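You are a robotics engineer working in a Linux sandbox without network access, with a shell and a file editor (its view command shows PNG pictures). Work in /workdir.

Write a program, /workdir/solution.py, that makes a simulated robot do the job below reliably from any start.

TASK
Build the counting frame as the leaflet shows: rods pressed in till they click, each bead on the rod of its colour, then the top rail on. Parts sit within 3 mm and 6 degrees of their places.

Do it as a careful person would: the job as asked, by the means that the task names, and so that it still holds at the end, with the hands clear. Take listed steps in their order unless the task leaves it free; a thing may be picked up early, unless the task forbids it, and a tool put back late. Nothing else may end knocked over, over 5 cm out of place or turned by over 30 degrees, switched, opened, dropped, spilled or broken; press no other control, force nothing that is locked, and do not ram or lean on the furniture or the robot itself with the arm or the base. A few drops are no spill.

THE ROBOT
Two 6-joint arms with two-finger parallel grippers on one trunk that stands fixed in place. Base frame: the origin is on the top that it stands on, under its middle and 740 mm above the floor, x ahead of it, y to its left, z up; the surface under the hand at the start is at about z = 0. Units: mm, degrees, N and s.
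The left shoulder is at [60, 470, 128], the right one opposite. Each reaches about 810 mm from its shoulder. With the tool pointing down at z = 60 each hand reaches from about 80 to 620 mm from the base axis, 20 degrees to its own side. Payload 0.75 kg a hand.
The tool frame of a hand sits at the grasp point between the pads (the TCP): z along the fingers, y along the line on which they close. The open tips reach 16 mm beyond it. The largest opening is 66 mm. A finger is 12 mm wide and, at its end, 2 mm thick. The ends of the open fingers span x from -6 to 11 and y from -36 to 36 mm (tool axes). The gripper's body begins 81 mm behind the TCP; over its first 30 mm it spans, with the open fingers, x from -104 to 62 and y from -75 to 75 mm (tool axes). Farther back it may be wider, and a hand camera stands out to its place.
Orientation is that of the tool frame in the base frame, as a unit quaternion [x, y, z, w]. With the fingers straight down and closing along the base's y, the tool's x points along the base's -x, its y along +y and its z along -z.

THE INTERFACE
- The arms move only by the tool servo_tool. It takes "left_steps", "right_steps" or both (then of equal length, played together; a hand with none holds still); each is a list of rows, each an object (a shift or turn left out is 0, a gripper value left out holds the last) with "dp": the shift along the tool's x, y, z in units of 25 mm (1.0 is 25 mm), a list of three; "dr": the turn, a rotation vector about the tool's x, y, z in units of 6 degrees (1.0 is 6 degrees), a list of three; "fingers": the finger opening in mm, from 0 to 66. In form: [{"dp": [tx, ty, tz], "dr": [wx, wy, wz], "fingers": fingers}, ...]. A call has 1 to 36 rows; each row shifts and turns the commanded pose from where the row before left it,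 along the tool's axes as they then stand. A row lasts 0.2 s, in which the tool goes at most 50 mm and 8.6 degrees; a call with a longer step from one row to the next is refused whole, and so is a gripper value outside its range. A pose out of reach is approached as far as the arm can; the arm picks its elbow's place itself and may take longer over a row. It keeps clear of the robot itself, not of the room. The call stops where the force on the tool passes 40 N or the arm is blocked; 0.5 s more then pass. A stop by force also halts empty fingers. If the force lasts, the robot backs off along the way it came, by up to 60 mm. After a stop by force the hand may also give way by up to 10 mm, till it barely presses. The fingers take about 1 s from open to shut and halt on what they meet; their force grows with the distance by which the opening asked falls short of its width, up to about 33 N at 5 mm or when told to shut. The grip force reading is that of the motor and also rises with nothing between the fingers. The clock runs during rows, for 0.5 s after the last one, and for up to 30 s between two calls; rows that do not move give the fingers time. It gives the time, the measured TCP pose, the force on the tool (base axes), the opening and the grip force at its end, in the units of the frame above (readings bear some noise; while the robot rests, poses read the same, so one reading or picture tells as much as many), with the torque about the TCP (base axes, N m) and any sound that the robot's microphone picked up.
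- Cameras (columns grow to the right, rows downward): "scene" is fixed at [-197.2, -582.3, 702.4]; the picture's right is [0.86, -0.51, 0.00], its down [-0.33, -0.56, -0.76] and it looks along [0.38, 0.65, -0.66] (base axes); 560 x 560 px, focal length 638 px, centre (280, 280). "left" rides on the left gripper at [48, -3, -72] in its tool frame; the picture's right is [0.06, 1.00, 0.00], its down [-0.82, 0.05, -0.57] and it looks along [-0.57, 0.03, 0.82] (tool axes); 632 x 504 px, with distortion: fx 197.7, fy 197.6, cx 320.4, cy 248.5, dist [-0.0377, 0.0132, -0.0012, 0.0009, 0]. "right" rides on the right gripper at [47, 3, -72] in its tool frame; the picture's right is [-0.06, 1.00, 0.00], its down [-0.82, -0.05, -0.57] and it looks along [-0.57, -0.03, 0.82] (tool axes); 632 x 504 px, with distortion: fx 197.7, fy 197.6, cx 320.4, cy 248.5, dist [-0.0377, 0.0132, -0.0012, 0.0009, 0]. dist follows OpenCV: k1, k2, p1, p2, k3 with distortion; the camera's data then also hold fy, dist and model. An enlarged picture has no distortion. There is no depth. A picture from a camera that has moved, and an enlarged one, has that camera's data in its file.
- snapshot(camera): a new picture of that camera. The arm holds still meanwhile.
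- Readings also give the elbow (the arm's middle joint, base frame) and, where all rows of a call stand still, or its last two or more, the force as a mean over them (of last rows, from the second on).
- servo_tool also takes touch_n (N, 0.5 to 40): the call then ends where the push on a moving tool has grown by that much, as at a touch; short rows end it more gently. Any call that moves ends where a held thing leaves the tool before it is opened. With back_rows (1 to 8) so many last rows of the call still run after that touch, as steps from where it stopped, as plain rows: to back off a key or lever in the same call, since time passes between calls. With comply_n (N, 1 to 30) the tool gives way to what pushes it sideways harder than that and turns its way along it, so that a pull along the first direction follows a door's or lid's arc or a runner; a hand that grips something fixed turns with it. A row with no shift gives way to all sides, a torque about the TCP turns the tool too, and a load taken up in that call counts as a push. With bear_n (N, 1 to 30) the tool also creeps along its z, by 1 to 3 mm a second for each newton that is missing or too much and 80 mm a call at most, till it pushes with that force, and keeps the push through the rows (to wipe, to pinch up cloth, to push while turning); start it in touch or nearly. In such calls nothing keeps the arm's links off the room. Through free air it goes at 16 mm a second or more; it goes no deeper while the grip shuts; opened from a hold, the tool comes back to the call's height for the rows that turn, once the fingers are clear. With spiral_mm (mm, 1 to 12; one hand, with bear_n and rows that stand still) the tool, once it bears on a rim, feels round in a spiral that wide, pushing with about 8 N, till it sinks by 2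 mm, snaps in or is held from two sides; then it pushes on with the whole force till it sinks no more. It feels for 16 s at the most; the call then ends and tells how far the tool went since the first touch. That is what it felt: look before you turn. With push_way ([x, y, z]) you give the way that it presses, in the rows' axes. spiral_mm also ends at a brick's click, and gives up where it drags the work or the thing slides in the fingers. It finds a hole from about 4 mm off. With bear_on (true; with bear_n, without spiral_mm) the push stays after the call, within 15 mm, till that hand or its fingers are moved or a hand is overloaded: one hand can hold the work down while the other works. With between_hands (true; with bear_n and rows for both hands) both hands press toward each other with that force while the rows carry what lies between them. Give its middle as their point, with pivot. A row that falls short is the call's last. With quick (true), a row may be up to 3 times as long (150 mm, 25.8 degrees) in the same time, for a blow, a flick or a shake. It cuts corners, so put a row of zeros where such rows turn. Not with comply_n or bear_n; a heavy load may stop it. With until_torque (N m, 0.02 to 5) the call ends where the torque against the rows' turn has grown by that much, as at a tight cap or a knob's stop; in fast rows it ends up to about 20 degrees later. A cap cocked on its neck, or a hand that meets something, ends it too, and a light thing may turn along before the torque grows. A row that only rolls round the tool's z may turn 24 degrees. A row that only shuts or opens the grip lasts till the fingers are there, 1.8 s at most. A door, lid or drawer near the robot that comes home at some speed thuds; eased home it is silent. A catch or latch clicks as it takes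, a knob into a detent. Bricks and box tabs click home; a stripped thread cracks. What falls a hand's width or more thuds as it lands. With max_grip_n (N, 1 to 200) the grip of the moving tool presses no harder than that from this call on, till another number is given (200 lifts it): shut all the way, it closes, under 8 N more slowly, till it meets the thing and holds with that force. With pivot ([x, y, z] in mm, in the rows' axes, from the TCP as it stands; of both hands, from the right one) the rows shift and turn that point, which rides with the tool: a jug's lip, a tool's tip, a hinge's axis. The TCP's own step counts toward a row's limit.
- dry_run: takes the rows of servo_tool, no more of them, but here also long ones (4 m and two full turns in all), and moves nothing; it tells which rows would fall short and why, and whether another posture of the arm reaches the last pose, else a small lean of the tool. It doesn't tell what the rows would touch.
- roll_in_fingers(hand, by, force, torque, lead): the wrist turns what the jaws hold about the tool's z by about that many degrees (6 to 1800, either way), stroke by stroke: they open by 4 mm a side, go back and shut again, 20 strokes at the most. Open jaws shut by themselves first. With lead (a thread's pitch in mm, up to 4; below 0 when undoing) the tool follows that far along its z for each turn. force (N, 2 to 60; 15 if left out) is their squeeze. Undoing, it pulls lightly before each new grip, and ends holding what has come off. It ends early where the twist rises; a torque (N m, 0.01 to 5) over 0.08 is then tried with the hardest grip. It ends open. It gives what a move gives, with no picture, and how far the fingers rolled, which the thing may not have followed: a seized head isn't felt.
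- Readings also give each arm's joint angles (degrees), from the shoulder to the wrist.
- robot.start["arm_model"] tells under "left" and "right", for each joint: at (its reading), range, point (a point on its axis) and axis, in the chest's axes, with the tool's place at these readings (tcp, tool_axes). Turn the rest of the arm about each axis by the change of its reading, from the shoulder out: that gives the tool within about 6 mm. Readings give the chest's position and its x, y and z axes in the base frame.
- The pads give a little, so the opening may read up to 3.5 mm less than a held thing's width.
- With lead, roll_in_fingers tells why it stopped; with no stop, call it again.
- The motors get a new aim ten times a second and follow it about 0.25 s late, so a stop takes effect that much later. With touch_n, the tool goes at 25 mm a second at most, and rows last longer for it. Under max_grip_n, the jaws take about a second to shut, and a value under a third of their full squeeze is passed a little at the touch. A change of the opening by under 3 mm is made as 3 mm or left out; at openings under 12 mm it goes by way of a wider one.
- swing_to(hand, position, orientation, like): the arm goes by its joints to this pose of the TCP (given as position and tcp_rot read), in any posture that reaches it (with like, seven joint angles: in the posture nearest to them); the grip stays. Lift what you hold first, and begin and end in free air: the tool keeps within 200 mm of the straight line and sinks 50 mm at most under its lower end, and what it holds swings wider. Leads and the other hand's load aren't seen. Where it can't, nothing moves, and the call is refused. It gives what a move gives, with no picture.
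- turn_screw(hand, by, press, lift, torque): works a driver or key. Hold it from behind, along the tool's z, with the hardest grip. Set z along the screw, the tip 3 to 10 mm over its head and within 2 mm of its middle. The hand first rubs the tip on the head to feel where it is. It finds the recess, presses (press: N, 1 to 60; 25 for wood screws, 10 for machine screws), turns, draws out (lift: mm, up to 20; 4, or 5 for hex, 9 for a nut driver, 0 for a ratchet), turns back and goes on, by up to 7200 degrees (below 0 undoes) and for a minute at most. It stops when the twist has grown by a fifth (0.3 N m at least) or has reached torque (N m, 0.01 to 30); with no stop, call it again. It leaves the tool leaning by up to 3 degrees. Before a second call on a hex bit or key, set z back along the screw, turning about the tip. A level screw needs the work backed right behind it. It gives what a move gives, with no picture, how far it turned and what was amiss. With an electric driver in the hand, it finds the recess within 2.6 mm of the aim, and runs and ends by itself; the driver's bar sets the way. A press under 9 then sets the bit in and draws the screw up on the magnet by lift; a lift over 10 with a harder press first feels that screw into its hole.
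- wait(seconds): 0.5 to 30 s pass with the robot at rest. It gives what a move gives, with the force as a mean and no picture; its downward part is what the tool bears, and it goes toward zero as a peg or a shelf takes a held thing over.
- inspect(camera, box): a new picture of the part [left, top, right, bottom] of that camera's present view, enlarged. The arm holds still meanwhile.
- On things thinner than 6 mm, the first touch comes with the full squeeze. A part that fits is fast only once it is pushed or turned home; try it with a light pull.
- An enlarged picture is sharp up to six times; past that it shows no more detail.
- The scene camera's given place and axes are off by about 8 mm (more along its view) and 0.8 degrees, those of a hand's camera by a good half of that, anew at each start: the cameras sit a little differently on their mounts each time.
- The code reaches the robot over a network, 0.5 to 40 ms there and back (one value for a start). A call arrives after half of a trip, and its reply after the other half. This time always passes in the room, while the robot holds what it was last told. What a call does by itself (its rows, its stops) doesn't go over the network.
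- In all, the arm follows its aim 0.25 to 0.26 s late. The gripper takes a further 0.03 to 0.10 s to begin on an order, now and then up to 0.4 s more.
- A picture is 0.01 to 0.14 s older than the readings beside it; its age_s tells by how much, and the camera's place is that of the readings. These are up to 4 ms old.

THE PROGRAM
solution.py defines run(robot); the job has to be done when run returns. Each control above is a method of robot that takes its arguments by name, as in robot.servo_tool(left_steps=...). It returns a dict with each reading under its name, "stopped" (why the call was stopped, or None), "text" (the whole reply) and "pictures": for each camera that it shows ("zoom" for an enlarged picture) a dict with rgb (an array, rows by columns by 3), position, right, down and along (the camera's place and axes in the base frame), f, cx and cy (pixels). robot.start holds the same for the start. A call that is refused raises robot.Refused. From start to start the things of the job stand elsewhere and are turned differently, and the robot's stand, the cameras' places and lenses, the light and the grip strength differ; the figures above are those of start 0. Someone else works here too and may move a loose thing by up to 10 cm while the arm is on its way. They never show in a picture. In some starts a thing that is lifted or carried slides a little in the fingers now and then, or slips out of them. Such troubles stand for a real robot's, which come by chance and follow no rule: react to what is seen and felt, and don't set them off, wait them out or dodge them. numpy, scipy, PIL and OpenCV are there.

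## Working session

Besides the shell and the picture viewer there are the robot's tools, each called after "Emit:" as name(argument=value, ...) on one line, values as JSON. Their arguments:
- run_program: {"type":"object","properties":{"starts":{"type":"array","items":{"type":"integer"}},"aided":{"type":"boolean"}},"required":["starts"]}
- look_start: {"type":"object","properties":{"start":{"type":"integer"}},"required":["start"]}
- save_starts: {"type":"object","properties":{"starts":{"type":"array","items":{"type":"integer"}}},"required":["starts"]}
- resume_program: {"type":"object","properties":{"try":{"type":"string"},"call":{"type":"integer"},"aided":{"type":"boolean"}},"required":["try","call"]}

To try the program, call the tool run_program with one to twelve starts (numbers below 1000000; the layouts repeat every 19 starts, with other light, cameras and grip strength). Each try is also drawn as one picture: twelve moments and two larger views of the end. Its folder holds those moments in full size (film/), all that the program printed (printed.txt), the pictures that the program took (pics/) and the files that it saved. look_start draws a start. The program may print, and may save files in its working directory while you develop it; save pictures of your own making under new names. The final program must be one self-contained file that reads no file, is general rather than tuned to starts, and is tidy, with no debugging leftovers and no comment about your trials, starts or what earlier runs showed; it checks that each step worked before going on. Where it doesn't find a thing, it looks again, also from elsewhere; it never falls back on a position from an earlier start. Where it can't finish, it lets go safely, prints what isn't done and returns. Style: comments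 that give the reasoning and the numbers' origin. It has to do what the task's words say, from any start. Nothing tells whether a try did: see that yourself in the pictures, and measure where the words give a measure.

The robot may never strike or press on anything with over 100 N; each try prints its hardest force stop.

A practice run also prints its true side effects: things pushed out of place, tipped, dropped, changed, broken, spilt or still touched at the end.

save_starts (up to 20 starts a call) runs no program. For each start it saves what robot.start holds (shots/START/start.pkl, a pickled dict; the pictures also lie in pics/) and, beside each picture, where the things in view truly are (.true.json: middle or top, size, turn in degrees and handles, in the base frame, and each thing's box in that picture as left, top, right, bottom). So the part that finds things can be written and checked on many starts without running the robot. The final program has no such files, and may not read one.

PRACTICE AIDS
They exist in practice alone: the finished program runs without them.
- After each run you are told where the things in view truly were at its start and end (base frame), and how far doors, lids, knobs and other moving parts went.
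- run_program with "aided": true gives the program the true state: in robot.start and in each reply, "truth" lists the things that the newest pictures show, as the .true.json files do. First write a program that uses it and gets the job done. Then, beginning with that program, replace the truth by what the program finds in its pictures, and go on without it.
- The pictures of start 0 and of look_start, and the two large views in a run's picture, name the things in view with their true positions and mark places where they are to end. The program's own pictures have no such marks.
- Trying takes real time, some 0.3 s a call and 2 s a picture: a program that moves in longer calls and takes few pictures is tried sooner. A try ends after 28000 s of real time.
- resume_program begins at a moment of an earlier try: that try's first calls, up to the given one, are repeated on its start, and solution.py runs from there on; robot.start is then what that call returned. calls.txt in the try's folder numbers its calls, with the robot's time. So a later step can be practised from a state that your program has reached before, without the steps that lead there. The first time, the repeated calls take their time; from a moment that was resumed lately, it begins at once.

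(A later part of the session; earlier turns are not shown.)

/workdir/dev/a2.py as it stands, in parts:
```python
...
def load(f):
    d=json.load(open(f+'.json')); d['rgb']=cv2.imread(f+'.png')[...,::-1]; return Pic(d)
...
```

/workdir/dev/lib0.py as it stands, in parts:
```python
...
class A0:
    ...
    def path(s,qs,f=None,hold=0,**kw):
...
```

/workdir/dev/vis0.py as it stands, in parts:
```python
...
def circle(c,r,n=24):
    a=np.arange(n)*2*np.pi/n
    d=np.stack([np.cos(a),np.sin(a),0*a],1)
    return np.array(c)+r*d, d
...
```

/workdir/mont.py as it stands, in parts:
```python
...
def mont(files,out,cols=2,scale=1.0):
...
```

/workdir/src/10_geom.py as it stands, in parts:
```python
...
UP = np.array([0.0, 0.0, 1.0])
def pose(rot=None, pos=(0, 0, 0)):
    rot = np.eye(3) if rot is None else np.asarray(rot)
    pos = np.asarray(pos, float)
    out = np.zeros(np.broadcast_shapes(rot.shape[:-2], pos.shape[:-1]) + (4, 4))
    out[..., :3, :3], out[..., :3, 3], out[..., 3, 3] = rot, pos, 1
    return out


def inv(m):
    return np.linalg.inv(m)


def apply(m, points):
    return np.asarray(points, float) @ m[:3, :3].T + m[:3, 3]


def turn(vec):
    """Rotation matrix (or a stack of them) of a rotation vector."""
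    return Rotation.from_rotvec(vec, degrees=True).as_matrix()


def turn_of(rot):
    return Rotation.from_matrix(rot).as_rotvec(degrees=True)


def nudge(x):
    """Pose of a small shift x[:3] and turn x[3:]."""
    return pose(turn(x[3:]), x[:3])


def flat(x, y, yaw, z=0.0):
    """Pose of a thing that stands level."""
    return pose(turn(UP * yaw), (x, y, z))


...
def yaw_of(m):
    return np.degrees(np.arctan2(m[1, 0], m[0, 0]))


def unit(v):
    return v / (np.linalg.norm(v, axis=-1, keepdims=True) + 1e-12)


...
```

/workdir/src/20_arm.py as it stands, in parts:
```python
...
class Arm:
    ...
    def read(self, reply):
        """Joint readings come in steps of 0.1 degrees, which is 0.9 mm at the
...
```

```bash
cd /workdir && cat dev/e6.py dev/a3.py mont.py && python3 -c "
import pickle
L=pickle.load(open('runs/008_start0/log.pkl','rb'))
import json
for t in L['views'][0]['truth']: print(t)
print(L['views'][0]['r'].keys())
print(L['start'].keys())
"; cat shots/0/pics/*scene*.true.json | head -c 3000; ls shots/0 shots/0/pics
```

```text
import pickle
def slim(r): return {k:v for k,v in r.items() if k not in('pictures',)}
def run(robot):
    np.set_printoptions(precision=2,suppress=True,linewidth=200)
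    L=Arm(robot,'left');R=Arm(robot,'right'); S={'start':robot.start,'views':[]}
    for A in (L,R):
        A.get_in_step(); s=A.sign
        A.move(pose(downward(0),[280,s*330,330]),step=40)
    S['scene']=robot.snapshot(camera='scene')
    for A in (L,R):
        s=A.sign
        for j,(x,y,z,hd) in enumerate([(300,250,330,0),(300,330,330,80),(130,250,330,0),(250,120,300,-90)]):
            ok=A.move(pose(downward(s*hd),[x,s*y,z]),step=40,rest=2)
            if not ok: print('fail',A.side,j,A.reply['text'][-300:])
            r=robot.snapshot(camera=A.side)
            S['views'].append(dict(side=A.side,pic=r['pictures'][A.side],truth=r.get('truth'),q=A.q,r=slim(A.reply)))
            if j==2:
                r=robot.inspect(camera=A.side,box=[225,150,425,310])
                S[A.side+'_tips']=dict(pic=r['pictures']['zoom'],width=A.width)
        A.move(pose(downward(0),[280,s*330,330]),step=40)
    pickle.dump(S,open('log.pkl','wb'))
import sys,pickle; sys.path.insert(0,'dev')
from kin import *
from vis0 import *
from scipy.optimize import least_squares
np.set_printoptions(precision=2,suppress=True,linewidth=200)
for run in sys.argv[1:]:
  D=pickle.load(open(run+'/log.pkl','rb')); O=pickle.load(open(run+'/pnp.pkl','rb'))
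  tb=[t for t in D['start']['truth'] if t['name'].startswith('count')][0]
  for h in('left','right'):
    k=Kin(D['start'],h); o=[e for e in O if e['h']==h]; o=o[:7]+[e for j,e in enumerate(o) if j>=7 and (j%5==0 or j>=35)]
    X=[inv(T(*pose(e['r'],h)[::-1]))@e['Tr'] for e in o]
    print(h,len(o),'mount',X[0][:3,3],np.std([x[:3,3] for x in X],0),np.std([vr(x[:3,:3]@X[0][:3,:3].T) for x in X],0), D['start']['pictures'][h]['f'],D['start']['pictures'][h]['cx'],D['start']['pictures'][h]['cy'],D['start']['pictures'][h]['dist'])
    def res(x):
        TB=T(rz(tb['yaw']+x[14]),np.array(tb['centre'])*[1,1,0]+[x[12],x[13],0]); out=[]
        for e in o:
            A=T(*k.fk(e['q'])[::-1]); B=T(*k.fk(e['q']+x[:6])[::-1])
            Tc=B@inv(A)@e['Tr']@T(rv(x[9:12]),x[6:9])
            E=Tc@e['M']@inv(TB)
            c=np.array(tb['centre'])
            out.append(np.r_[app(E,c)-c,vr(E[:3,:3])*3])
        return np.r_[np.ravel(out),x[:6]*0.1,x[6:9]*0.1,x[9:12]*0.6,x[12:]]
    r=least_squares(res,np.zeros(15),loss='soft_l1',f_scale=0.5)
    print(' dq',r.x[:6],'cam',r.x[6:12],'base',r.x[12:]); R=r.fun[:-15].reshape(-1,6)/[1,1,1,3,3,3]; print(' rms',R.std(0),'med',np.median(np.abs(R),0))
import sys,cv2,numpy as np
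def mont(files,out,cols=2,scale=1.0):
    ims=[cv2.imread(f) if isinstance(f,str) else f for f in files]
    ims=[cv2.resize(i,None,fx=scale,fy=scale,interpolation=cv2.INTER_AREA if scale<1 else cv2.INTER_CUBIC) for i in ims]
    H=max(i.shape[0] for i in ims);W=max(i.shape[1] for i in ims)
    rows=(len(ims)+cols-1)//cols
    M=np.zeros((rows*H,cols*W,3),np.uint8)
    for k,i in enumerate(ims):
        M[k//cols*H:k//cols*H+i.shape[0],k%cols*W:k%cols*W+i.shape[1]]=i
        if isinstance(files[k],str): cv2.putText(M,files[k].split('/')[-1],(k%cols*W+3,k//cols*H+12),0,0.4,(255,255,255),1)
    cv2.imwrite(out,M)
if __name__=='__main__':
    mont(sys.argv[4:],sys.argv[1],int(sys.argv[2]),float(sys.argv[3]))
{'name': 'counting frame base', 'centre': [137.0, 50.0, 14.0], 'size': [210.0, 76.0, 28.0], 'yaw': 110.0, 'tilt': 0, 'foot_top_z': [0.0, 28.0]}
{'name': 'top rail', 'centre': [-34.0, 193.0, 7.0], 'size': [170.0, 26.0, 14.0], 'yaw': 153.0, 'tilt': 0, 'foot_top_z': [0.0, 14.0]}
{'name': 'bead', 'centre': [190.0, -144.0, 12.0], 'size': [34.0, 34.0, 15.0], 'yaw': -104.0, 'tilt': 0, 'foot_top_z': [4.0, 19.0]}
{'name': 'bead', 'centre': [173.0, -197.0, 12.0], 'size': [34.0, 34.0, 15.0], 'yaw': -104.0, 'tilt': 0, 'foot_top_z': [4.0, 19.0]}
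{'name': 'bead', 'centre': [161.0, -251.0, 12.0], 'size': [34.0, 34.0, 15.0], 'yaw': -104.0, 'tilt': 0, 'foot_top_z': [4.0, 19.0]}
{'name': 'bead', 'centre': [242.0, -154.0, 12.0], 'size': [34.0, 34.0, 15.0], 'yaw': -104.0, 'tilt': 0, 'foot_top_z': [4.0, 19.0]}
{'name': 'bead', 'centre': [235.0, -210.0, 12.0], 'size': [34.0, 34.0, 15.0], 'yaw': -104.0, 'tilt': 0, 'foot_top_z': [4.0, 19.0]}
{'name': 'bead', 'centre': [215.0, -268.0, 12.0], 'size': [34.0, 34.0, 15.0], 'yaw': -104.0, 'tilt': 0, 'foot_top_z': [4.0, 19.0]}
{'name': 'bead', 'centre': [304.0, -170.0, 12.0], 'size': [34.0, 34.0, 15.0], 'yaw': -104.0, 'tilt': 0, 'foot_top_z': [4.0, 19.0]}
{'name': 'bead', 'centre': [289.0, -228.0, 12.0], 'size': [34.0, 34.0, 15.0], 'yaw': -104.0, 'tilt': 0, 'foot_top_z': [4.0, 19.0]}
{'name': 'bead', 'centre': [273.0, -281.0, 12.0], 'size': [34.0, 34.0, 15.0], 'yaw': -104.0, 'tilt': 0, 'foot_top_z': [4.0, 19.0]}
{'name': 'rod', 'centre': [286.0, 268.0, 69.0], 'size': [10.0, 10.0, 124.0], 'yaw': -90.0, 'tilt': 0, 'foot_top_z': [7.0, 131.0]}
{'name': 'rod', 'centre': [286.0, 218.0, 69.0], 'size': [10.0, 10.0, 124.0], 'yaw': -90.0, 'tilt': 0, 'foot_top_z': [7.0, 131.0]}
{'name': 'rod', 'centre': [287.0, 168.0, 69.0], 'size': [10.0, 10.0, 124.0], 'yaw': -90.0, 'tilt': 0, 'foot_top_z': [7.0, 131.0]}
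{'name': 'rod block', 'centre': [286.0, 218.0, 14.0], 'size': [160.0, 55.0, 28.0], 'yaw': -90.0, 'tilt': 0, 'foot_top_z': [0.0, 28.0]}
{'name': 'leaflet', 'centre': [470.0, 106.0, 133.0], 'size': [420.0, 193.0, 265.0], 'yaw': -91.0, 'tilt': 0, 'foot_top_z': [0.0, 265.0]}
dict_keys(['stopped', 'text', 't', 'left_position', 'left_tcp_rot', 'left_contact_force', 'left_mean force', 'left_moment', 'left_width', 'left_finger_force', 'left_joint angles', 'left_elbow', 'right_position', 'right_tcp_rot', 'right_contact_force', 'right_mean force', 'right_moment', 'right_width', 'right_finger_force', 'right_joint angles', 'right_elbow', "left joints allow a turn about the tool's z of", 'chest position', 'chest axes', 'truth'])
dict_keys(['stopped', 'text', 't', 'left_position', 'left_tcp_rot', 'left_contact_force', 'left_moment', 'left_width', 'left_finger_force', 'left_joint angles', 'left_elbow', 'right_position', 'right_tcp_rot', 'right_contact_force', 'right_moment', 'right_width', 'right_finger_force', 'right_joint angles', 'right_elbow', 'chest position', 'chest axes', 'truth', 'pictures', 'arm_model'])
{"time_s": 0.0, "things": [{"name": "counting frame base", "centre": [137.0, 50.0, 14.0], "size": [210.0, 76.0, 28.0], "yaw": 110.0, "tilt": 0, "foot_top_z": [0.0, 28.0], "box": [190, 277, 327, 378]}, {"name": "top rail", "centre": [-34.0, 193.0, 7.0], "size": [170.0, 26.0, 14.0], "yaw": 153.0, "tilt": 0, "foot_top_z": [0.0, 14.0], "box": [62, 300, 173, 321]}, {"name": "bead", "centre": [190.0, -144.0, 12.0], "size": [34.0, 34.0, 15.0], "yaw": -104.0, "tilt": 0, "foot_top_z": [4.0, 19.0], "box": [345, 386, 370, 409]}, {"name": "bead", "centre": [173.0, -197.0, 12.0], "size": [34.0, 34.0, 15.0], "yaw": -104.0, "tilt": 0, "foot_top_z": [4.0, 19.0], "box": [358, 418, 385, 443]},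 {"name": "bead", "centre": [161.0, -251.0, 12.0], "size": [34.0, 34.0, 15.0], "yaw": -104.0, "tilt": 0, "foot_top_z": [4.0, 19.0], "box": [375, 453, 403, 480]}, {"name": "bead", "centre": [242.0, -154.0, 12.0], "size": [34.0, 34.0, 15.0], "yaw": -104.0, "tilt": 0, "foot_top_z": [4.0, 19.0], "box": [381, 377, 405, 400]}, {"name": "bead", "centre": [235.0, -210.0, 12.0], "size": [34.0, 34.0, 15.0], "yaw": -104.0, "tilt": 0, "foot_top_z": [4.0, 19.0], "box": [401, 406, 427, 431]}, {"name": "bead", "centre": [215.0, -268.0, 12.0], "size": [34.0, 34.0, 15.0], "yaw": -104.0, "tilt": 0, "foot_top_z": [4.0, 19.0], "box": [418, 444, 446, 471]}, {"name": "bead", "centre": [304.0, -170.0, 12.0], "size": [34.0, 34.0, 15.0], "yaw": -104.0, "tilt": 0, "foot_top_z": [4.0, 19.0], "box": [422, 367, 447, 390]}, {"name": "bead", "centre": [289.0, -228.0, 12.0], "size": [34.0, 34.0, 15.0], "yaw": -104.0, "tilt": 0, "foot_top_z": [4.0, 19.0], "box": [441, 400, 468, 424]}, {"name": "bead", "centre": [273.0, -281.0, 12.0], "size": [34.0, 34.0, 15.0], "yaw": -104.0, "tilt": 0, "foot_top_z": [4.0, 19.0], "box": [460, 433, 488, 458]}, {"name": "rod", "centre": [286.0, 268.0, 69.0], "size": [10.0, 10.0, 124.0], "yaw": -90.0, "tilt": 0, "foot_top_z": [7.0, 131.0], "box": [268, 169, 274, 220]}, {"name": "rod", "centre": [286.0, 218.0, 69.0], "size": [10.0, 10.0, 124.0], "yaw": -90.0, "tilt": 0, "foot_top_z": [7.0, 131.0], "box": [282, 182, 288, 234]}, {"name": "rod", "centre": [287.0, 168.0, 69.0], "size": [10.0, 10.0, 124.0], "yaw": -90.0, "tilt": 0, "foot_top_z": [7.0, 131.0], "box": [297, 196, 304, 249]}, {"name": "leaflet", "centre": [470.0, 106.0, 133.0], "size": [420.0, 193.0, 265.0], "yaw": -91.0, "tilt": 0, "foot_top_z": [0.0, 265.0], "box": [302, 77, 545, 337]}, {"name": "bead tray", "centre":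 [231.0, -212.0, 6.0], "size": [190.0, 190.0, 12.0], "yaw": -104.0, "tilt": 0, "foot_top_z": [0.0, 12.0], "box": [324, 357, 507, 503]}]}shots/0:
pics
start.pkl

shots/0/pics:
000_left.json
000_left.png
000_left.true.json
000_right.json
000_right.png
000_right.true.json
000_scene.json
000_scene.png
000_scene.true.json
```

```bash
cd /workdir && cat > dev/m1.py <<'E'
import pickle,sys,numpy as np
from PIL import Image
for s in sys.argv[1:]:
    L=pickle.load(open(f'runs/008_start{s}/log.pkl','rb'))
    ims=[v['pic']['rgb'][:300] for v in L['views']]
    rows=[np.hstack(ims[i:i+2]) for i in range(0,8,2)]
    Image.fromarray(np.vstack(rows)).save('v/a.png')
E
python3 dev/m1.py 0
```

```text
(no output)
```

View /workdir/v/a.png

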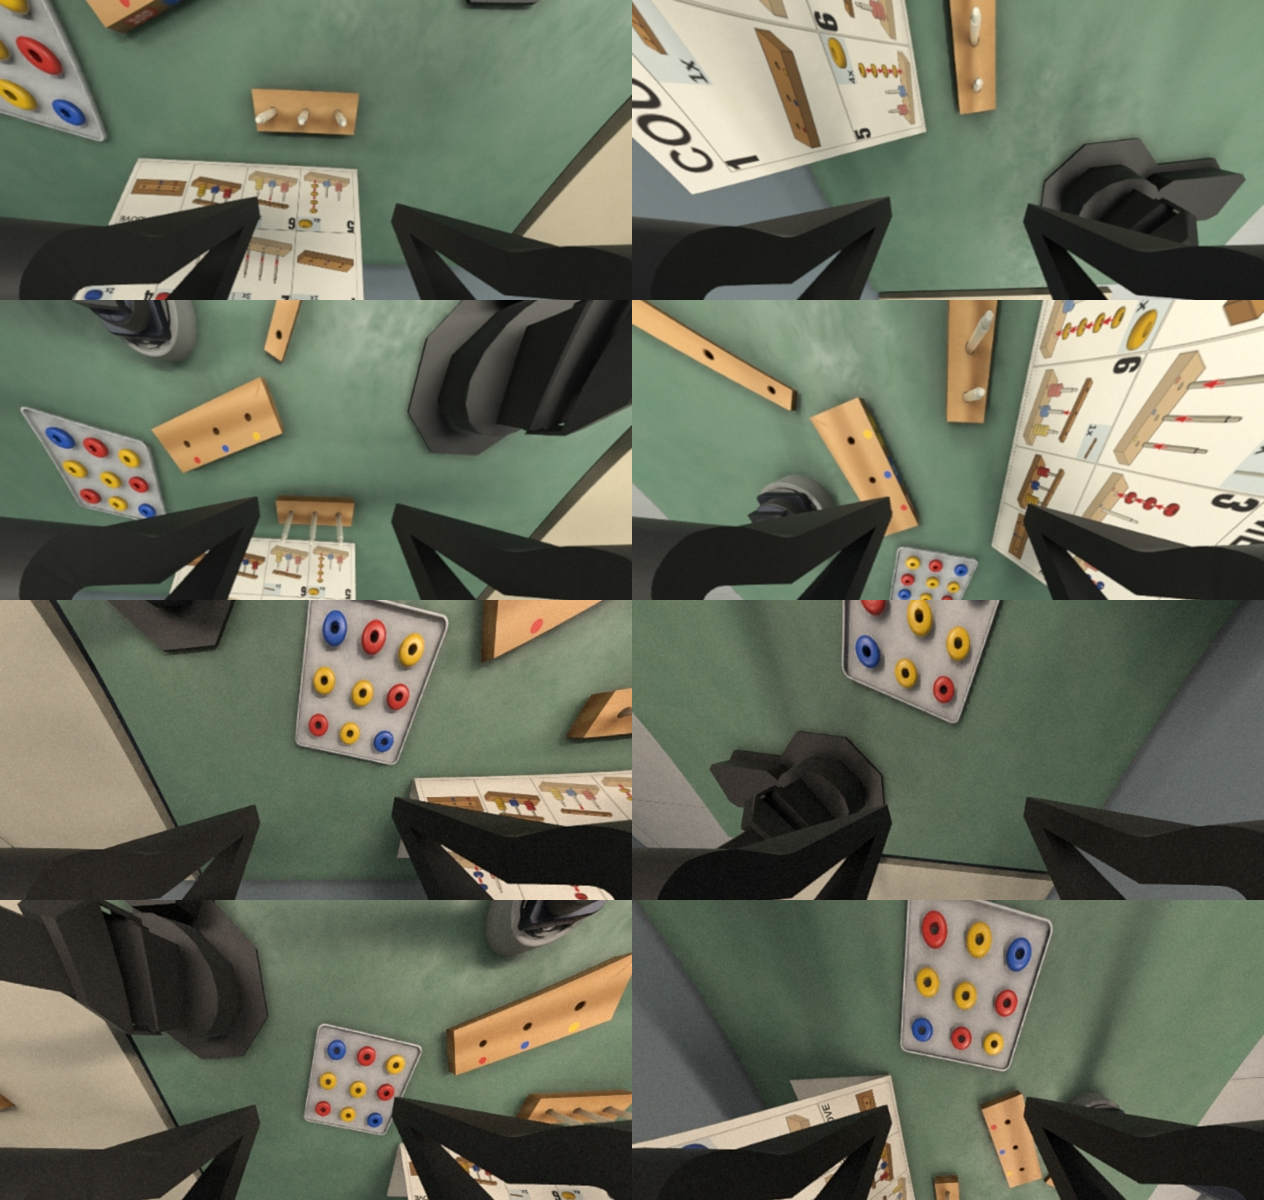

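```bash
cd /workdir && cat > dev/c1.py <<'E'
import pickle,numpy as np,cv2,glob
np.set_printoptions(precision=2,suppress=True,linewidth=200)
def stats(name,rgb):
    im=cv2.GaussianBlur(rgb.astype(np.float32)/255,(0,0),1)
    hsv=cv2.cvtColor(im,cv2.COLOR_RGB2HSV);h,s,v=hsv[...,0],hsv[...,1],hsv[...,2]
    mat=(h>75)&(h<175)&(s>0.12)&(v>0.15)
    m=np.median(im[mat],0)
    im2=im*(np.array([0.72,1,0.72])*m[1]/m)
    hsv=cv2.cvtColor(im2.astype(np.float32),cv2.COLOR_RGB2HSV);h,s,v=hsv[...,0],hsv[...,1],hsv[...,2]/m[1]
    out=f'{name} mat {m[1]:.2f} {m[0]/m[1]:.2f} {m[2]/m[1]:.2f}'
    for n,k in dict(wood=(h>18)&(h<40)&(s>.42)&(s<.72)&(v>1.2),yel=(h>38)&(h<60)&(s>.7)&(v>.8),red=((h<14)|(h>340))&(s>.6)&(v>.8),blue=(h>200)&(h<250)&(s>.55)&(v>.8),white=(s<.25)&(v>1.5)).items():
        if k.sum()>30: out+=f' | {n} {np.median((h[k]+20)%360-20):.0f} {np.median(s[k]):.2f} {np.median(v[k]):.2f}'
    print(out)
for s in range(19):
    S=pickle.load(open(f'shots/{s}/start.pkl','rb'))
    for c in('left','right'): stats(f'{s}{c[0]}',S['pictures'][c]['rgb'])
L=pickle.load(open('runs/008_start0/log.pkl','rb'))
for p in (L['views'][2]['pic'],L['left_tips']['pic']): print({k:v for k,v in p.items() if k!='rgb'})
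E
python3 dev/c1.py
```

```text
0l mat 0.54 0.81 0.82 | wood 25 0.44 1.27 | yel 53 0.81 1.37 | red 7 0.73 1.12 | blue 215 0.68 1.07 | white 84 0.21 1.72
0r mat 0.40 0.85 0.80 | wood 20 0.44 1.29 | yel 52 0.78 1.54 | red 8 0.70 1.33 | blue 215 0.65 1.15 | white 84 0.21 1.61
1l mat 0.47 0.79 0.85 | wood 26 0.45 1.37 | yel 52 0.77 1.49 | red 8 0.69 1.26 | blue 215 0.63 1.08 | white 82 0.21 1.87
1r mat 0.46 0.82 0.83 | wood 30 0.53 1.44 | yel 54 0.77 1.44 | red 9 0.68 1.22 | blue 215 0.63 1.05 | white 87 0.22 1.81
2l mat 0.56 0.83 0.83 | wood 28 0.49 1.31 | yel 54 0.80 1.41 | red 8 0.71 1.25 | blue 214 0.68 1.16 | white 103 0.18 1.79
2r mat 0.45 0.80 0.84 | wood 27 0.54 1.31 | yel 53 0.77 1.52 | red 9 0.69 1.25 | blue 214 0.64 1.12 | white 85 0.21 1.76
3l mat 0.48 0.80 0.86 | yel 49 0.76 1.09 | red 8 0.71 1.34 | blue 215 0.67 1.12 | white 82 0.22 1.74
3r mat 0.56 0.82 0.86 | wood 26 0.47 1.52 | yel 53 0.76 1.46 | red 9 0.67 1.26 | blue 214 0.61 1.08 | white 98 0.19 1.77
4l mat 0.46 0.81 0.85 | wood 26 0.49 1.32 | yel 52 0.79 1.39 | red 8 0.71 1.27 | blue 215 0.64 1.16 | white 84 0.21 1.71
4r mat 0.55 0.84 0.80 | wood 26 0.53 1.47 | yel 53 0.77 1.43 | red 9 0.68 1.24 | blue 215 0.62 1.07 | white 83 0.22 1.53
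5l mat 0.59 0.80 0.89 | wood 29 0.55 1.31 | yel 53 0.78 1.41 | red 8 0.70 1.27 | blue 214 0.64 1.11 | white 90 0.19 1.69
5r mat 0.46 0.80 0.86 | wood 27 0.53 1.35 | yel 53 0.77 1.45 | red 9 0.68 1.26 | blue 214 0.64 1.05 | white 86 0.20 1.72
6l mat 0.45 0.80 0.90 | wood 24 0.47 1.63 | yel 52 0.78 1.44 | red 8 0.69 1.27 | blue 215 0.66 1.11 | white 81 0.22 1.73
6r mat 0.52 0.80 0.88 | wood 25 0.50 1.45 | yel 52 0.77 1.35 | red 8 0.68 1.19 | blue 215 0.62 1.02 | white 82 0.21 1.68
7l mat 0.51 0.83 0.85 | wood 22 0.45 1.26 | yel 53 0.79 1.42 | red 8 0.70 1.16 | blue 214 0.67 1.10 | white 88 0.20 1.71
7r mat 0.52 0.81 0.86 | wood 24 0.44 1.27 | yel 53 0.76 1.40 | red 8 0.68 1.27 | blue 214 0.63 1.09 | white 86 0.20 1.68
8l mat 0.42 0.83 0.80 | wood 27 0.48 1.30 | yel 52 0.81 1.48 | red 8 0.72 1.25 | blue 215 0.67 1.18 | white 84 0.21 1.76
8r mat 0.38 0.82 0.80 | yel 54 0.85 0.94 | red 10 0.70 0.91 | white 82 0.22 1.59
9l mat 0.46 0.82 0.83 | wood 25 0.49 1.41 | yel 52 0.81 1.33 | red 8 0.69 1.11 | blue 215 0.67 1.14 | white 83 0.21 1.83
9r mat 0.44 0.81 0.88 | wood 30 0.56 1.43 | yel 53 0.76 1.51 | red 9 0.67 1.32 | blue 215 0.62 1.10 | white 83 0.22 1.63
10l mat 0.46 0.84 0.83 | wood 25 0.51 1.50 | yel 53 0.81 1.49 | red 8 0.72 1.21 | blue 215 0.68 1.11 | white 86 0.21 1.81
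10r mat 0.45 0.86 0.82 | wood 25 0.50 1.53 | yel 53 0.79 1.55 | red 8 0.69 1.32 | blue 215 0.64 1.10 | white 85 0.21 1.80
11l mat 0.43 0.83 0.81 | wood 25 0.46 1.24 | yel 49 0.76 1.22 | red 10 0.69 0.92 | blue 216 0.59 1.03 | white 83 0.21 1.76
11r mat 0.48 0.85 0.81 | yel 53 0.81 1.22 | red 9 0.69 1.29 | blue 215 0.61 0.91 | white 83 0.22 1.65
12l mat 0.47 0.85 0.82 | wood 27 0.51 1.55 | yel 53 0.78 1.43 | red 8 0.69 1.27 | blue 215 0.65 1.08 | white 87 0.21 1.68
12r mat 0.47 0.83 0.83 | wood 24 0.44 1.32 | yel 53 0.79 1.36 | red 9 0.68 1.20 | blue 215 0.62 1.10 | white 87 0.21 1.83
13l mat 0.47 0.84 0.83 | wood 25 0.48 1.26 | yel 53 0.80 1.50 | red 8 0.71 1.18 | blue 215 0.66 1.13 | white 87 0.21 1.86
13r mat 0.46 0.86 0.82 | yel 54 0.76 1.41 | red 9 0.67 1.19 | blue 214 0.62 1.03 | white 88 0.22 1.59
14l mat 0.39 0.78 0.90 | wood 40 0.56 1.33 | yel 51 0.79 1.50 | red 9 0.66 1.56 | blue 215 0.66 1.12 | white 78 0.22 1.75
14r mat 0.41 0.78 0.93 | yel 52 0.75 1.43 | red 9 0.66 1.25 | blue 215 0.63 1.00 | white 79 0.25 1.61
15l mat 0.52 0.76 0.91 | wood 26 0.46 1.32 | yel 52 0.78 1.44 | red 8 0.70 1.20 | blue 213 0.65 1.08 | white 80 0.22 1.76
15r mat 0.48 0.78 0.89 | wood 30 0.51 1.55 | yel 52 0.78 1.52 | red 8 0.69 1.25 | blue 213 0.63 1.08 | white 80 0.23 1.81
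16l mat 0.45 0.80 0.84 | yel 49 0.79 1.10 | white 82 0.22 1.76
16r mat 0.60 0.82 0.86 | wood 25 0.45 1.24 | yel 50 0.74 0.96 | red 8 0.70 1.05 | blue 215 0.61 0.89 | white 91 0.21 1.64
17l mat 0.52 0.80 0.85 | wood 27 0.51 1.38 | yel 52 0.79 1.41 | red 8 0.71 1.27 | blue 215 0.63 1.10 | white 87 0.20 1.73
17r mat 0.51 0.81 0.84 | wood 27 0.52 1.44 | yel 53 0.77 1.47 | red 9 0.67 1.29 | blue 214 0.63 1.10 | white 82 0.23 1.53
18l mat 0.41 0.80 0.83 | wood 32 0.51 1.29 | yel 52 0.82 1.48 | red 8 0.72 1.22 | blue 215 0.68 1.18 | white 82 0.21 1.93
18r mat 0.42 0.78 0.85 | wood 23 0.46 1.28 | yel 52 0.79 1.51 | red 8 0.70 1.27 | blue 215 0.62 1.05 | white 81 0.21 1.84
{'position': array([ 81.4, 247.6, 400.9]), 'right': array([-0.05,  1.  , -0.  ]), 'down': array([0.82, 0.04, 0.57]), 'along': array([ 0.57,  0.03, -0.82]), 'f': 197.7, 'cx': 320.4, 'cy': 248.5, 'fy': 197.6, 'dist': array([-0.04,  0.01, -0.  ,  0.  ,  0.  ]), 'model': 'radial', 'age_s': 0.125}
{'position': array([ 81.4, 247.6, 400.9]), 'right': array([-0.05,  1.  , -0.  ]), 'down': array([0.82, 0.04, 0.57]), 'along': array([ 0.57,  0.03, -0.82]), 'f': 614.1, 'cx': 301.8, 'cy': 310.4, 'age_s': 0.118}
```

```bash
cd /workdir && cat > src/30_vision.py <<'E'

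# -------------------------------------------------------------------- vision

# Hue (degrees), least and most saturation, least brightness of what is looked
# for, after the picture is balanced so that the mat has the colour MAT_RGB.
MAT_RGB = np.array([0.40, 0.50, 0.425])
COLOURS = {"mat": (85, 175, 0.10, 0.55, 0.13), "wood": (16, 40, 0.36, 0.76, 0.16),
           "red": (-15, 14, 0.55, 1.0, 0.25), "blue": (200, 250, 0.50, 1.0, 0.22),
           "yellow": (41, 62, 0.62, 1.0, 0.30), "paper": (0, 360, 0.0, 0.20, 0.70)}


def white_balance(rgb):
    """Channel gains that give the mat, the only green thing, its usual colour."""
    rgb = cv2.blur(rgb.astype(np.float32) / 255, (5, 5))
    hue, saturation, value = cv2.split(cv2.cvtColor(rgb, cv2.COLOR_RGB2HSV))
    green = (hue > 85) & (hue < 175) & (saturation > 0.1) & (value > 0.15)
    return MAT_RGB / np.median(rgb[green], 0)


class Picture:
    """A picture together with the true pose of the camera that took it."""

    def __init__(self, data, camera, gains):
        self.camera = camera
        self.focal = np.array([data["f"], data.get("fy", data["f"])])
        self.centre = np.array([data["cx"], data["cy"]]) - 0.5   # pixel middles are whole numbers here
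        self.lens = np.array(data.get("dist", np.zeros(5)))
        self.rgb = (data["rgb"] * gains / 255).astype(np.float32)
        self.size = np.array(self.rgb.shape[1::-1])
        self.light = self.rgb ** 2.2   # blur shifts an edge unless it is sought in linear light
        self.hsv = cv2.cvtColor(cv2.GaussianBlur(self.rgb, (0, 0), 0.8), cv2.COLOR_RGB2HSV)

    def through_lens(self, x, y):
        k1, k2, p1, p2, k3 = self.lens
        r2 = x * x + y * y
        gain = 1 + r2 * (k1 + r2 * (k2 + r2 * k3))
        return np.stack([x * gain + 2 * p1 * x * y + p2 * (r2 + 2 * x * x),
                         y * gain + p1 * (r2 + 2 * y * y) + 2 * p2 * x * y], -1) * self.focal + self.centre

    def pixel(self, points):
        """Where points lie in the picture; what is behind the camera lands outside it."""
        p = apply(inv(self.camera), points)
        depth = np.maximum(p[..., 2], 0.4 * np.hypot(p[..., 0], p[..., 1]) + 1e-6)
        return self.through_lens(p[..., 0] / depth, p[..., 1] / depth)

    def on_level(self, pixels, z):
        """Where the lines of sight of pixels meet the height z."""
        ray = (pixels - self.centre) / self.focal
        for _ in range(8):
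            ray += (pixels - self.through_lens(ray[..., 0], ray[..., 1])) / self.focal
        ray = np.insert(ray, 2, 1, -1) @ self.camera[:3, :3].T
        return self.camera[:3, 3] + ray * (z - self.camera[2, 3]) / np.minimum(ray[..., 2:], -1e-3)

    def shows(self, pixels):
        return np.all((pixels > 4) & (pixels < self.size - 5), -1)

    def mask(self, colour):
        low, high, weak, strong, dark = COLOURS[colour]
        hue, saturation, value = cv2.split(self.hsv)
        return ((hue - low) % 360 <= high - low) & (saturation >= weak) & (saturation <= strong) & (value > dark)

    def share(self, colour, points):
        """Share of the points that show this colour."""
        return float(np.mean(sample(self.mask(colour).astype(np.float32), self.pixel(points)[None])))

    def edges(self, points, tangents, reach):
        """Seek the edge across each outline point, within reach (mm). Gives its
        pixel, the direction of the search and whether there is an edge."""
        middle = self.pixel(points)
        along = unit(self.pixel(points + 0.2 * tangents) - middle)
        across = along @ np.array([[0.0, 1.0], [-1.0, 0.0]])
        span = max(1.5, reach * self.scale(points))
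        steps = np.arange(-span - 3, span + 3.01, 0.25)
        line = middle[:, None] + steps[:, None] * across[:, None]
        profile = sum(sample(self.light, line + k * along[:, None]) for k in (-1.5, 0, 1.5)) / 3
        slope = np.linalg.norm(gaussian_filter1d(profile, 3.5, axis=1, order=1), axis=2)
        peaks = (slope >= np.roll(slope, 1, 1)) & (slope > np.roll(slope, -1, 1)) & (np.abs(steps) <= span)
        # The root keeps a strong edge nearby from outweighing a fair one in the right place.
        best = np.argmax(peaks * np.sqrt(slope) * np.exp(-0.7 * (steps / span) ** 2), 1)
        rows = np.arange(len(best))
        before, peak, after = (slope[rows, best + k] for k in (-1, 0, 1))
        offset = steps[best] + 0.125 * np.clip((before - after) / (before - 2 * peak + after - 1e-12), -1, 1)
        found = peaks[rows, best] & (peak > 0.003) & self.shows(middle)   # 0.003 is above the grain
        return middle + offset[:, None] * across, across, found

    def scale(self, points):
        """Pixels per mm at these points."""
        return self.focal[0] / max(20.0, np.median(apply(inv(self.camera), points)[:, 2]))


def sample(image, pixels):
    return cv2.remap(image, pixels.astype(np.float32), None, cv2.INTER_LINEAR, borderMode=cv2.BORDER_CONSTANT)


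def ring(centre, radius, count=16):
    """Points and tangents of a level circle."""
    angle = np.arange(count) * 2 * np.pi / count
    out = np.stack([np.cos(angle), np.sin(angle), 0 * angle], 1)
    return np.asarray(centre, float) + radius * out, np.cross(UP, out)


def stroke(a, b, spacing=4.0):
    """Points and tangents of a straight edge."""
    a, b = np.asarray(a, float), np.asarray(b, float)
    count = max(2, int(np.linalg.norm(b - a) / spacing))
    return a + (np.arange(count)[:, None] + 0.5) / count * (b - a), np.tile(unit(b - a), (count, 1))


def joined(parts):
    return tuple(np.vstack(column) for column in zip(*parts))


class Fit:
    """Pose of a thing, found by laying its outline on the edges in a picture.

    outline(eye) gives points and tangents in the thing's own frame. slack says
    how far each of its six coordinates may be from the guess; reach, how far
    the first edges are sought."""

    def __init__(self, picture, outline, guess, slack, reach=4.0):
        x, slack = np.zeros(6), np.asarray(slack, float)
        self.pose, self.support, self.doubt = guess, 0.0, slack
        for span in (reach, reach, reach / 2, reach / 4, 0.6):
            points, tangents = outline(apply(inv(self.pose), picture.camera[:3, 3]))
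            placed = apply(self.pose, points)
            seen, across, found = picture.edges(placed, tangents @ self.pose[:3, :3].T, span)
            if found.sum() < 8:
                return
            noise = max(0.4, span * picture.scale(placed) / 4)
            # Neighbouring points err alike, so that all of them count as about 25.
            weight = np.sqrt(min(1.0, 25 / found.sum()))

            def misses(x):
                off = picture.pixel(apply(guess @ nudge(x), points[found])) - seen[found]
                return np.sum(off * across[found], 1) / noise

            def cost(x):
                miss = misses(x)
                return np.r_[weight * np.sign(miss) * np.sqrt(np.log1p(miss ** 2)), x / slack]

            result = least_squares(cost, x, x_scale=slack, max_nfev=15)
            x = result.x
            self.pose = guess @ nudge(x)
        self.hits = np.zeros(len(points), bool)
        self.hits[found] = np.abs(misses(x)) < 2
        self.support = self.hits.mean()
        self.doubt = np.sqrt(np.diag(np.linalg.inv(result.jac.T @ result.jac)))


GRID = 2.0   # mm per cell of the maps below


def ground_map(pictures, colour, heights, middle, span):
    """Map of the table around middle: 1 where a thing of that colour stands,
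    -1 on the mat, 0 where that isn't seen. A place belongs to a block only if
    the block shows at both its foot's and its top's height, which takes the
    side faces out."""
    steps = np.arange(-span, span + 1, GRID)
    places = np.stack(np.meshgrid(middle[0] + steps, middle[1] + steps), -1)
    votes = []
    for picture in pictures:
        signs = picture.mask(colour).astype(np.float32) - picture.mask("mat")
        votes.append(np.min([sample(signs, picture.pixel(np.insert(places, 2, z, -1))) for z in heights], 0))
    return (np.sum(votes, 0) / np.maximum(1, np.sum(np.abs(votes), 0))).astype(np.float32), places


def best_rectangle(ground, places, length, width, yaws=range(0, 180, 3), open_side=False):
    """Score (1 at best) and pose of the rectangle that is fullest inside and
    has the most mat around it. With open_side, what lies on its +y side doesn't count."""
    half = np.hypot(length, width) / 2 // GRID + 8
    cells = np.insert(np.stack(np.meshgrid(*[np.arange(-half, half + 1) * GRID] * 2), -1), 2, 0, -1)
    best = (-1.0, None)
    for yaw in yaws:
        own = cells @ turn(UP * yaw)
        outside = np.maximum(np.abs(own[..., 0]) - length / 2, np.abs(own[..., 1]) - width / 2)
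        rim = (outside > 0) & (outside < 12) & ~(open_side & (own[..., 1] > 0))
        full, around = (cv2.filter2D(ground, -1, (part / part.sum()).astype(np.float32),
                                     borderType=cv2.BORDER_CONSTANT) for part in (outside <= 0, rim))
        score = 0.8 * np.minimum(full, -around) + 0.1 * (full - around)
        cell = np.unravel_index(score.argmax(), score.shape)
        if score[cell] > best[0]:
            best = (float(score[cell]), flat(*places[cell], yaw))
    return best
E
cat > src/40_parts.py <<'E'

# ----------------------------------------------------------------- the parts
# Sizes are measured on the parts. A thing's own frame has its origin in the
# middle of its underside, z up and x along its length.

PITCH = 62.0                       # between the holes of base and rail
ROD_COLOURS = ("red", "blue", "yellow")    # the dots along the base's x
BEADS = {"red": 3, "blue": 2, "yellow": 4}   # in the leaflet's order


class Board:
    """A wooden block with three holes in a row."""

    def __init__(self, name, size, pitch, hole, dots=False):
        self.name, self.size, self.dots = name, np.array(size, float), dots
        x, y, top = self.size * [0.5, 0.5, 1]
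        self.holes = np.array([[k * pitch, 0, top] for k in (-1, 0, 1)])
        self.hole = hole
        self.top = np.array([[-x, -y, top], [x, -y, top], [x, y, top], [-x, y, top]])
        self.corners = np.vstack([self.top, self.top * [1, 1, 0]])
        self.dot_places = self.holes - [0, 28, 0]

    def outline(self, eye):
        parts = [stroke(a, b) for a, b in zip(self.top, np.roll(self.top, -1, 0))]
        parts += [ring(hole, self.hole / 2) for hole in self.holes]
        if self.dots:
            parts += [ring(dot, 6) for dot in self.dot_places]
        return joined(parts)

    def seek(self, pictures, middle, span):
        ground = ground_map(pictures, "wood", (1, self.size[2] - 1), middle, span)
        return best_rectangle(*ground, *self.size[:2])


BASE = Board("base", (210, 76, 28), PITCH, 11.2, dots=True)
BLOCK = Board("rod block", (160, 55, 28), 50, 13.0)
RAIL = Board("top rail", (170, 26, 14), PITCH, 7.5)
E
cat > dev/lib.py <<'E'
import glob,pickle,sys
exec(''.join(open(f).read() for f in sorted(glob.glob('/workdir/src/*.py'))))
np.set_printoptions(precision=2,suppress=True,linewidth=200)
class Fake:
    def __init__(s,start): s.start=start
def camof(d): return pose(Rotation.from_matrix(np.array([d[k] for k in('right','down','along')]).T).as_matrix(),d['position'])
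def bgr(p): return np.ascontiguousarray((np.clip(p.rgb,0,1)*255).astype(np.uint8)[...,::-1])
def draw(im,p,f,outline,k=1):
    P,T=outline(apply(inv(f.pose),p.camera[:3,3]))
    h=getattr(f,'hits',np.zeros(len(P),bool))
    if len(h)!=len(P): h=np.zeros(len(P),bool)
    for u,ok in zip((p.pixel(apply(f.pose,P))+.5)*k-.5,h):
        if np.abs(u).max()<5000: cv2.circle(im,tuple((u*16).round().astype(int).tolist()),16,(0,255,0) if ok else (255,0,255),-1,cv2.LINE_AA,4)
    return im
def classes(p):
    im=np.zeros(p.rgb.shape,np.uint8)
    for c,col in dict(mat=(0,90,0),wood=(40,120,200),red=(0,0,255),blue=(255,0,0),yellow=(0,255,255),paper=(255,255,255)).items(): im[p.mask(c)]=col
    return im
sys.path.insert(0,'/workdir')
from mont import mont
E
cat > dev/t1.py <<'E'
from lib import *
import time
ims=[]
for s in (0,2,4,9,12,16):
    L=pickle.load(open(f'runs/008_start{s}/log.pkl','rb'))
    g={c:white_balance(L['start']['pictures'][c]['rgb']) for c in('left','right')}
    tb=[t for t in L['start']['truth'] if t['name'].startswith('count')][0]
    print(s,tb['centre'],tb['yaw'],g)
    for j,v in enumerate(L['views']):
        p=Picture(v['pic'],camof(v['pic']),g[v['side']])
        t=time.time();sc,m=BASE.seek([p],(250,50),350)
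        fs=[Fit(p,BASE.outline,m@flat(0,0,a),[30,30,20,5,5,8],8) for a in(0,180)]
        f=max(fs,key=lambda f:f.support)
        print('  ',j,'%.2f'%sc,m[:2,3],'%.0f'%yaw_of(m),['%.2f'%f.support for f in fs],f.pose[:3,3],turn_of(f.pose[:3,:3]),f.doubt,'%.1fs'%(time.time()-t))
        if j in(0,6): ims+=[classes(p)[:280]]
mont(ims,'v/a.png',3,0.8)
E
python3 dev/t1.py
```

```text
0 [137.0, 50.0, 14.0] 110.0 {'left': array([0.91, 0.92, 0.96]), 'right': array([1.19, 1.26, 1.34])}
   0 0.22 [256. 204.] 87 ['0.22', '0.24'] [253.44 203.15 -24.41] [  3.92   5.83 -91.34] [0.74 1.66 2.06 3.71 1.79 0.33] 0.7s
   1 0.28 [256. 186.] 87 ['0.21', '0.26'] [252.98 183.68 -26.24] [  3.1   -5.86 -88.41] [1.3  1.42 2.03 2.58 3.03 0.35] 0.6s
   2 0.87 [114.  78.] 111 ['0.99', '0.81'] [113.97  73.57  -7.68] [  4.23   0.54 110.74] [0.79 0.67 1.45 1.44 0.52 0.15] 0.6s
   3 0.58 [116.  64.] 114 ['0.86', '0.68'] [118.9   65.33   8.19] [  4.29   2.13 110.98] [0.28 0.83 0.99 0.94 0.74 0.31] 0.6s
   4 0.18 [140.  82.] 108 ['0.22', '0.16'] [135.1   83.49   5.92] [  2.77  -4.66 109.8 ] [6.43 0.92 5.11 1.39 2.18 0.37] 0.6s
   5 0.04 [ 460. -102.] 6 ['0.00', '0.00'] [ 460. -102.    0.] [0. 0. 6.] [30. 30. 20.  5.  5.  8.] 0.5s
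   6 0.56 [138.  48.] 108 ['0.54', '0.58'] [138.25  42.65   5.62] [  2.13  -2.85 -71.79] [2.19 1.4  2.76 1.07 0.58 0.3 ] 0.6s
   7 0.41 [280. 274.] 87 ['0.44', '0.47'] [281.88 274.91  -1.67] [  2.28  -5.86 -96.18] [6.04 0.91 4.67 1.8  0.68 0.43] 0.6s
2 [410.0, 34.0, 14.0] 24.0 {'left': array([0.87, 0.9 , 0.92]), 'right': array([1.12, 1.12, 1.13])}
   0 0.47 [366. -28.] 33 ['0.41', '0.41'] [360.85 -18.56  15.38] [-5.46  1.75 27.14] [0.88 2.9  3.23 0.92 1.81 1.25] 0.6s
   1 0.27 [532. 314.] 93 ['0.34', '0.37'] [530.75 318.48   8.13] [  2.86   5.62 -84.89] [0.33 1.16 1.16 1.07 1.02 0.59] 0.6s
   2 0.25 [414.   2.] 63 ['0.18', '0.16'] [402.06   3.71  15.05] [ 2.39  8.31 66.54] [0.72 5.61 4.95 1.3  1.6  1.95] 0.6s
   3 0.72 [390.  22.] 30 ['0.84', '0.76'] [389.39  23.29   2.72] [-2.59  3.77 27.02] [0.41 1.19 1.67 0.79 0.89 0.51] 0.6s
   4 0.62 [398.  68.] 27 ['0.86', '0.71'] [398.84  55.28  16.37] [ 2.42  0.3  24.03] [1.99 1.64 2.39 0.77 0.68 0.41] 0.6s
   5 0.03 [  38. -150.] 9 ['0.00', '0.00'] [  38. -150.    0.] [0. 0. 9.] [30. 30. 20.  5.  5.  8.] 0.5s
   6 0.04 [422.   2.] 27 ['0.23', '0.23'] [432.24  -0.     0.4 ] [-0.28  1.97 26.72] [21.08  2.71 15.04  4.92  4.66  0.4 ] 0.6s
   7 0.51 [394.  52.] 24 ['0.50', '0.45'] [395.18  49.43   6.14] [ 2.29  0.55 23.72] [2.02 1.78 2.87 1.42 1.28 0.56] 0.6s
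4 [190.0, 25.0, 14.0] 109.0 {'left': array([1.06, 1.08, 1.07]), 'right': array([0.86, 0.9 , 0.96])}
   0 0.51 [202. -32.] 105 ['0.34', '0.35'] [199.74 -27.85   7.12] [ -2.46  -0.7  -70.77] [2.7  2.04 4.02 1.78 0.78 0.21] 0.7s
   1 0.30 [314. 250.] 87 ['0.21', '0.20'] [314.15 248.93 -12.12] [-1.5   0.45 85.14] [0.66 1.68 1.84 3.7  1.96 0.31] 0.7s
   2 0.47 [204. -56.] 108 ['0.63', '0.52'] [202.94 -48.25  12.64] [ -1.88  -3.34 109.1 ] [1.56 0.69 1.65 1.51 0.42 0.23] 0.6s
   3 0.55 [200. -36.] 108 ['0.49', '0.50'] [202.79 -32.89  11.71] [ -1.97  -2.23 -70.58] [1.99 2.17 3.79 2.44 1.35 0.41] 0.6s
   4 0.75 [224.  12.] 108 ['0.96', '0.80'] [224.23  20.2  -17.93] [ -4.51  -0.76 106.3 ] [1.15 0.5  1.62 0.87 0.35 0.14] 0.6s
   5 0.06 [ 574. -152.] 9 ['0.28', '0.26'] [ 567.55 -157.02    6.59] [-0.05 -2.05  9.8 ] [2.79 0.91 3.19 1.39 0.84 0.19] 0.6s
   6 0.74 [228.  28.] 108 ['0.92', '0.77'] [229.13  25.76  -0.43] [ -3.42  -2.37 106.32] [2.09 2.3  3.39 0.94 0.8  0.44] 0.6s
   7 0.80 [216.  24.] 108 ['0.98', '0.82'] [216.76  29.09 -10.92] [ -3.83  -1.64 106.45] [1.19 0.79 1.93 1.65 0.62 0.21] 0.6s
9 [271.0, 66.0, 14.0] 169.0 {'left': array([1.06, 1.09, 1.12]), 'right': array([1.11, 1.13, 1.09])}
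   0 0.82 [254.  98.] 165 ['0.96', '0.82'] [252.03  97.36  -7.02] [  1.08  -5.14 164.32] [0.32 0.64 1.12 0.67 0.74 0.33] 0.6s
   1 0.34 [214. 346.] 102 ['0.31', '0.36'] [213.62 345.12   5.73] [ -2.98  -2.39 -75.98] [0.61 1.63 2.29 2.97 1.3  0.36] 0.6s
   2 0.41 [250. 342.] 102 ['0.46', '0.42'] [257.03 343.13 -16.28] [  5.27  -2.78 106.19] [0.52 1.5  2.1  1.28 2.   0.93] 0.7s
   3 0.78 [282.  90.] 165 ['1.00', '0.82'] [281.82  91.83  -1.43] [ -1.39  -6.03 164.21] [0.35 0.64 1.12 1.09 0.78 0.21] 0.6s
   4 0.79 [262.  34.] 171 ['0.87', '0.72'] [257.67  45.28 -16.5 ] [ -0.15   4.31 171.94] [0.3  1.15 1.36 0.45 0.84 0.66] 0.6s
   5 0.04 [ 550. -148.] 3 ['0.08', '0.08'] [ 533.44 -150.66   21.51] [-0.58  3.34  2.3 ] [3.38 1.83 4.4  2.26 1.1  0.39] 0.7s
   6 0.38 [268.  46.] 171 ['0.60', '0.50'] [271.72  56.29 -12.92] [ -1.63   3.47 172.07] [0.89 2.86 3.06 0.74 0.99 0.79] 0.6s
   7 0.84 [268.  40.] 174 ['0.97', '0.83'] [267.57  45.84 -12.64] [ -1.35   4.68 172.01] [0.35 1.08 1.41 0.76 1.16 0.73] 0.6s
12 [224.0, 177.0, 14.0] 55.0 {'left': array([1.01, 1.07, 1.1 ]), 'right': array([1.02, 1.06, 1.08])}
   0 0.72 [224. 190.] 54 ['0.93', '0.76'] [222.8  189.45  -2.16] [ 1.55  0.51 54.13] [0.35 0.91 1.13 2.05 0.71 0.15] 0.6s
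   1 0.49 [216. 194.] 51 ['0.50', '0.46'] [215.04 187.03  -2.72] [-0.03  0.9  54.2 ] [0.76 1.41 1.13 3.09 1.36 0.22] 0.6s
   2 0.79 [228. 190.] 54 ['0.97', '0.82'] [227.96 190.18  -3.74] [ 1.54 -0.1  54.05] [0.35 0.92 1.43 1.   1.2  0.51] 0.6s
   3 0.68 [228. 182.] 54 ['0.93', '0.74'] [228.01 183.6   -0.12] [ 0.4  -0.74 54.17] [0.24 0.75 0.71 1.71 0.72 0.14] 0.6s
   4 0.28 [408. 304.] 93 ['0.32', '0.30'] [415.71 330.75 -15.64] [ 3.97 -0.61 96.38] [7.66 3.   5.09 1.16 0.72 0.46] 0.6s
   5 0.07 [ 592. -178.] 174 ['0.32', '0.24'] [ 563.55 -187.02   29.57] [  2.22  -4.5  175.06] [2.06 1.31 2.58 1.26 0.64 0.18] 0.6s
   6 0.66 [210. 194.] 57 ['1.00', '0.85'] [211.23 189.02   7.24] [ 1.17 -0.51 55.51] [2.7  1.02 2.11 0.78 0.37 0.19] 0.6s
   7 0.55 [206. 186.] 57 ['0.66', '0.62'] [210.39 179.04  10.11] [ 0.22 -0.68 55.85] [3.66 3.13 4.16 1.13 1.04 0.7 ] 0.7s
16 [199.0, 250.0, 14.0] -82.0 {'left': array([1.1 , 1.11, 1.12]), 'right': array([0.82, 0.84, 0.83])}
   0 0.71 [190. 262.] 99 ['0.82', '1.00'] [190.   261.23  -0.07] [  0.64   2.17 -81.56] [0.24 0.65 0.89 1.32 0.72 0.17] 0.6s
   1 0.68 [186. 276.] 99 ['0.54', '0.57'] [184.23 274.04  -3.03] [ -3.13   2.59 -81.28] [0.45 1.16 1.8  1.67 1.37 0.36] 0.7s
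   2 0.75 [198. 268.] 99 ['0.82', '0.99'] [197.2  266.72  -3.5 ] [  0.97   2.85 -81.56] [0.35 0.8  1.29 1.11 1.03 0.35] 0.6s
   3 0.44 [200. 252.] 99 ['0.32', '0.34'] [198.66 254.34   0.51] [  1.94   0.08 -81.54] [0.71 1.16 1.73 2.38 1.66 0.31] 0.6s
   4 0.28 [332. 260.] 84 ['0.26', '0.24'] [329.69 266.82  -3.77] [-0.39 -0.96 82.82] [7.85 0.95 4.81 1.2  1.27 0.28] 0.6s
   5 0.10 [ 440. -136.] 87 ['0.19', '0.18'] [ 427.02 -142.61   23.76] [-2.69  0.28 86.43] [1.52 2.66 4.6  2.45 2.34 0.52] 0.6s
   6 0.61 [224. 244.] 96 ['0.47', '0.42'] [215.25 217.08  14.54] [-1.14  1.3  96.73] [5.43 2.62 4.35 1.17 0.58 0.38] 0.6s
   7 0.62 [216. 250.] 99 ['0.82', '0.96'] [215.75 246.61   1.49] [  0.59  -1.1  -82.44] [3.34 0.7  2.67 1.31 0.48 0.28] 0.6s
```

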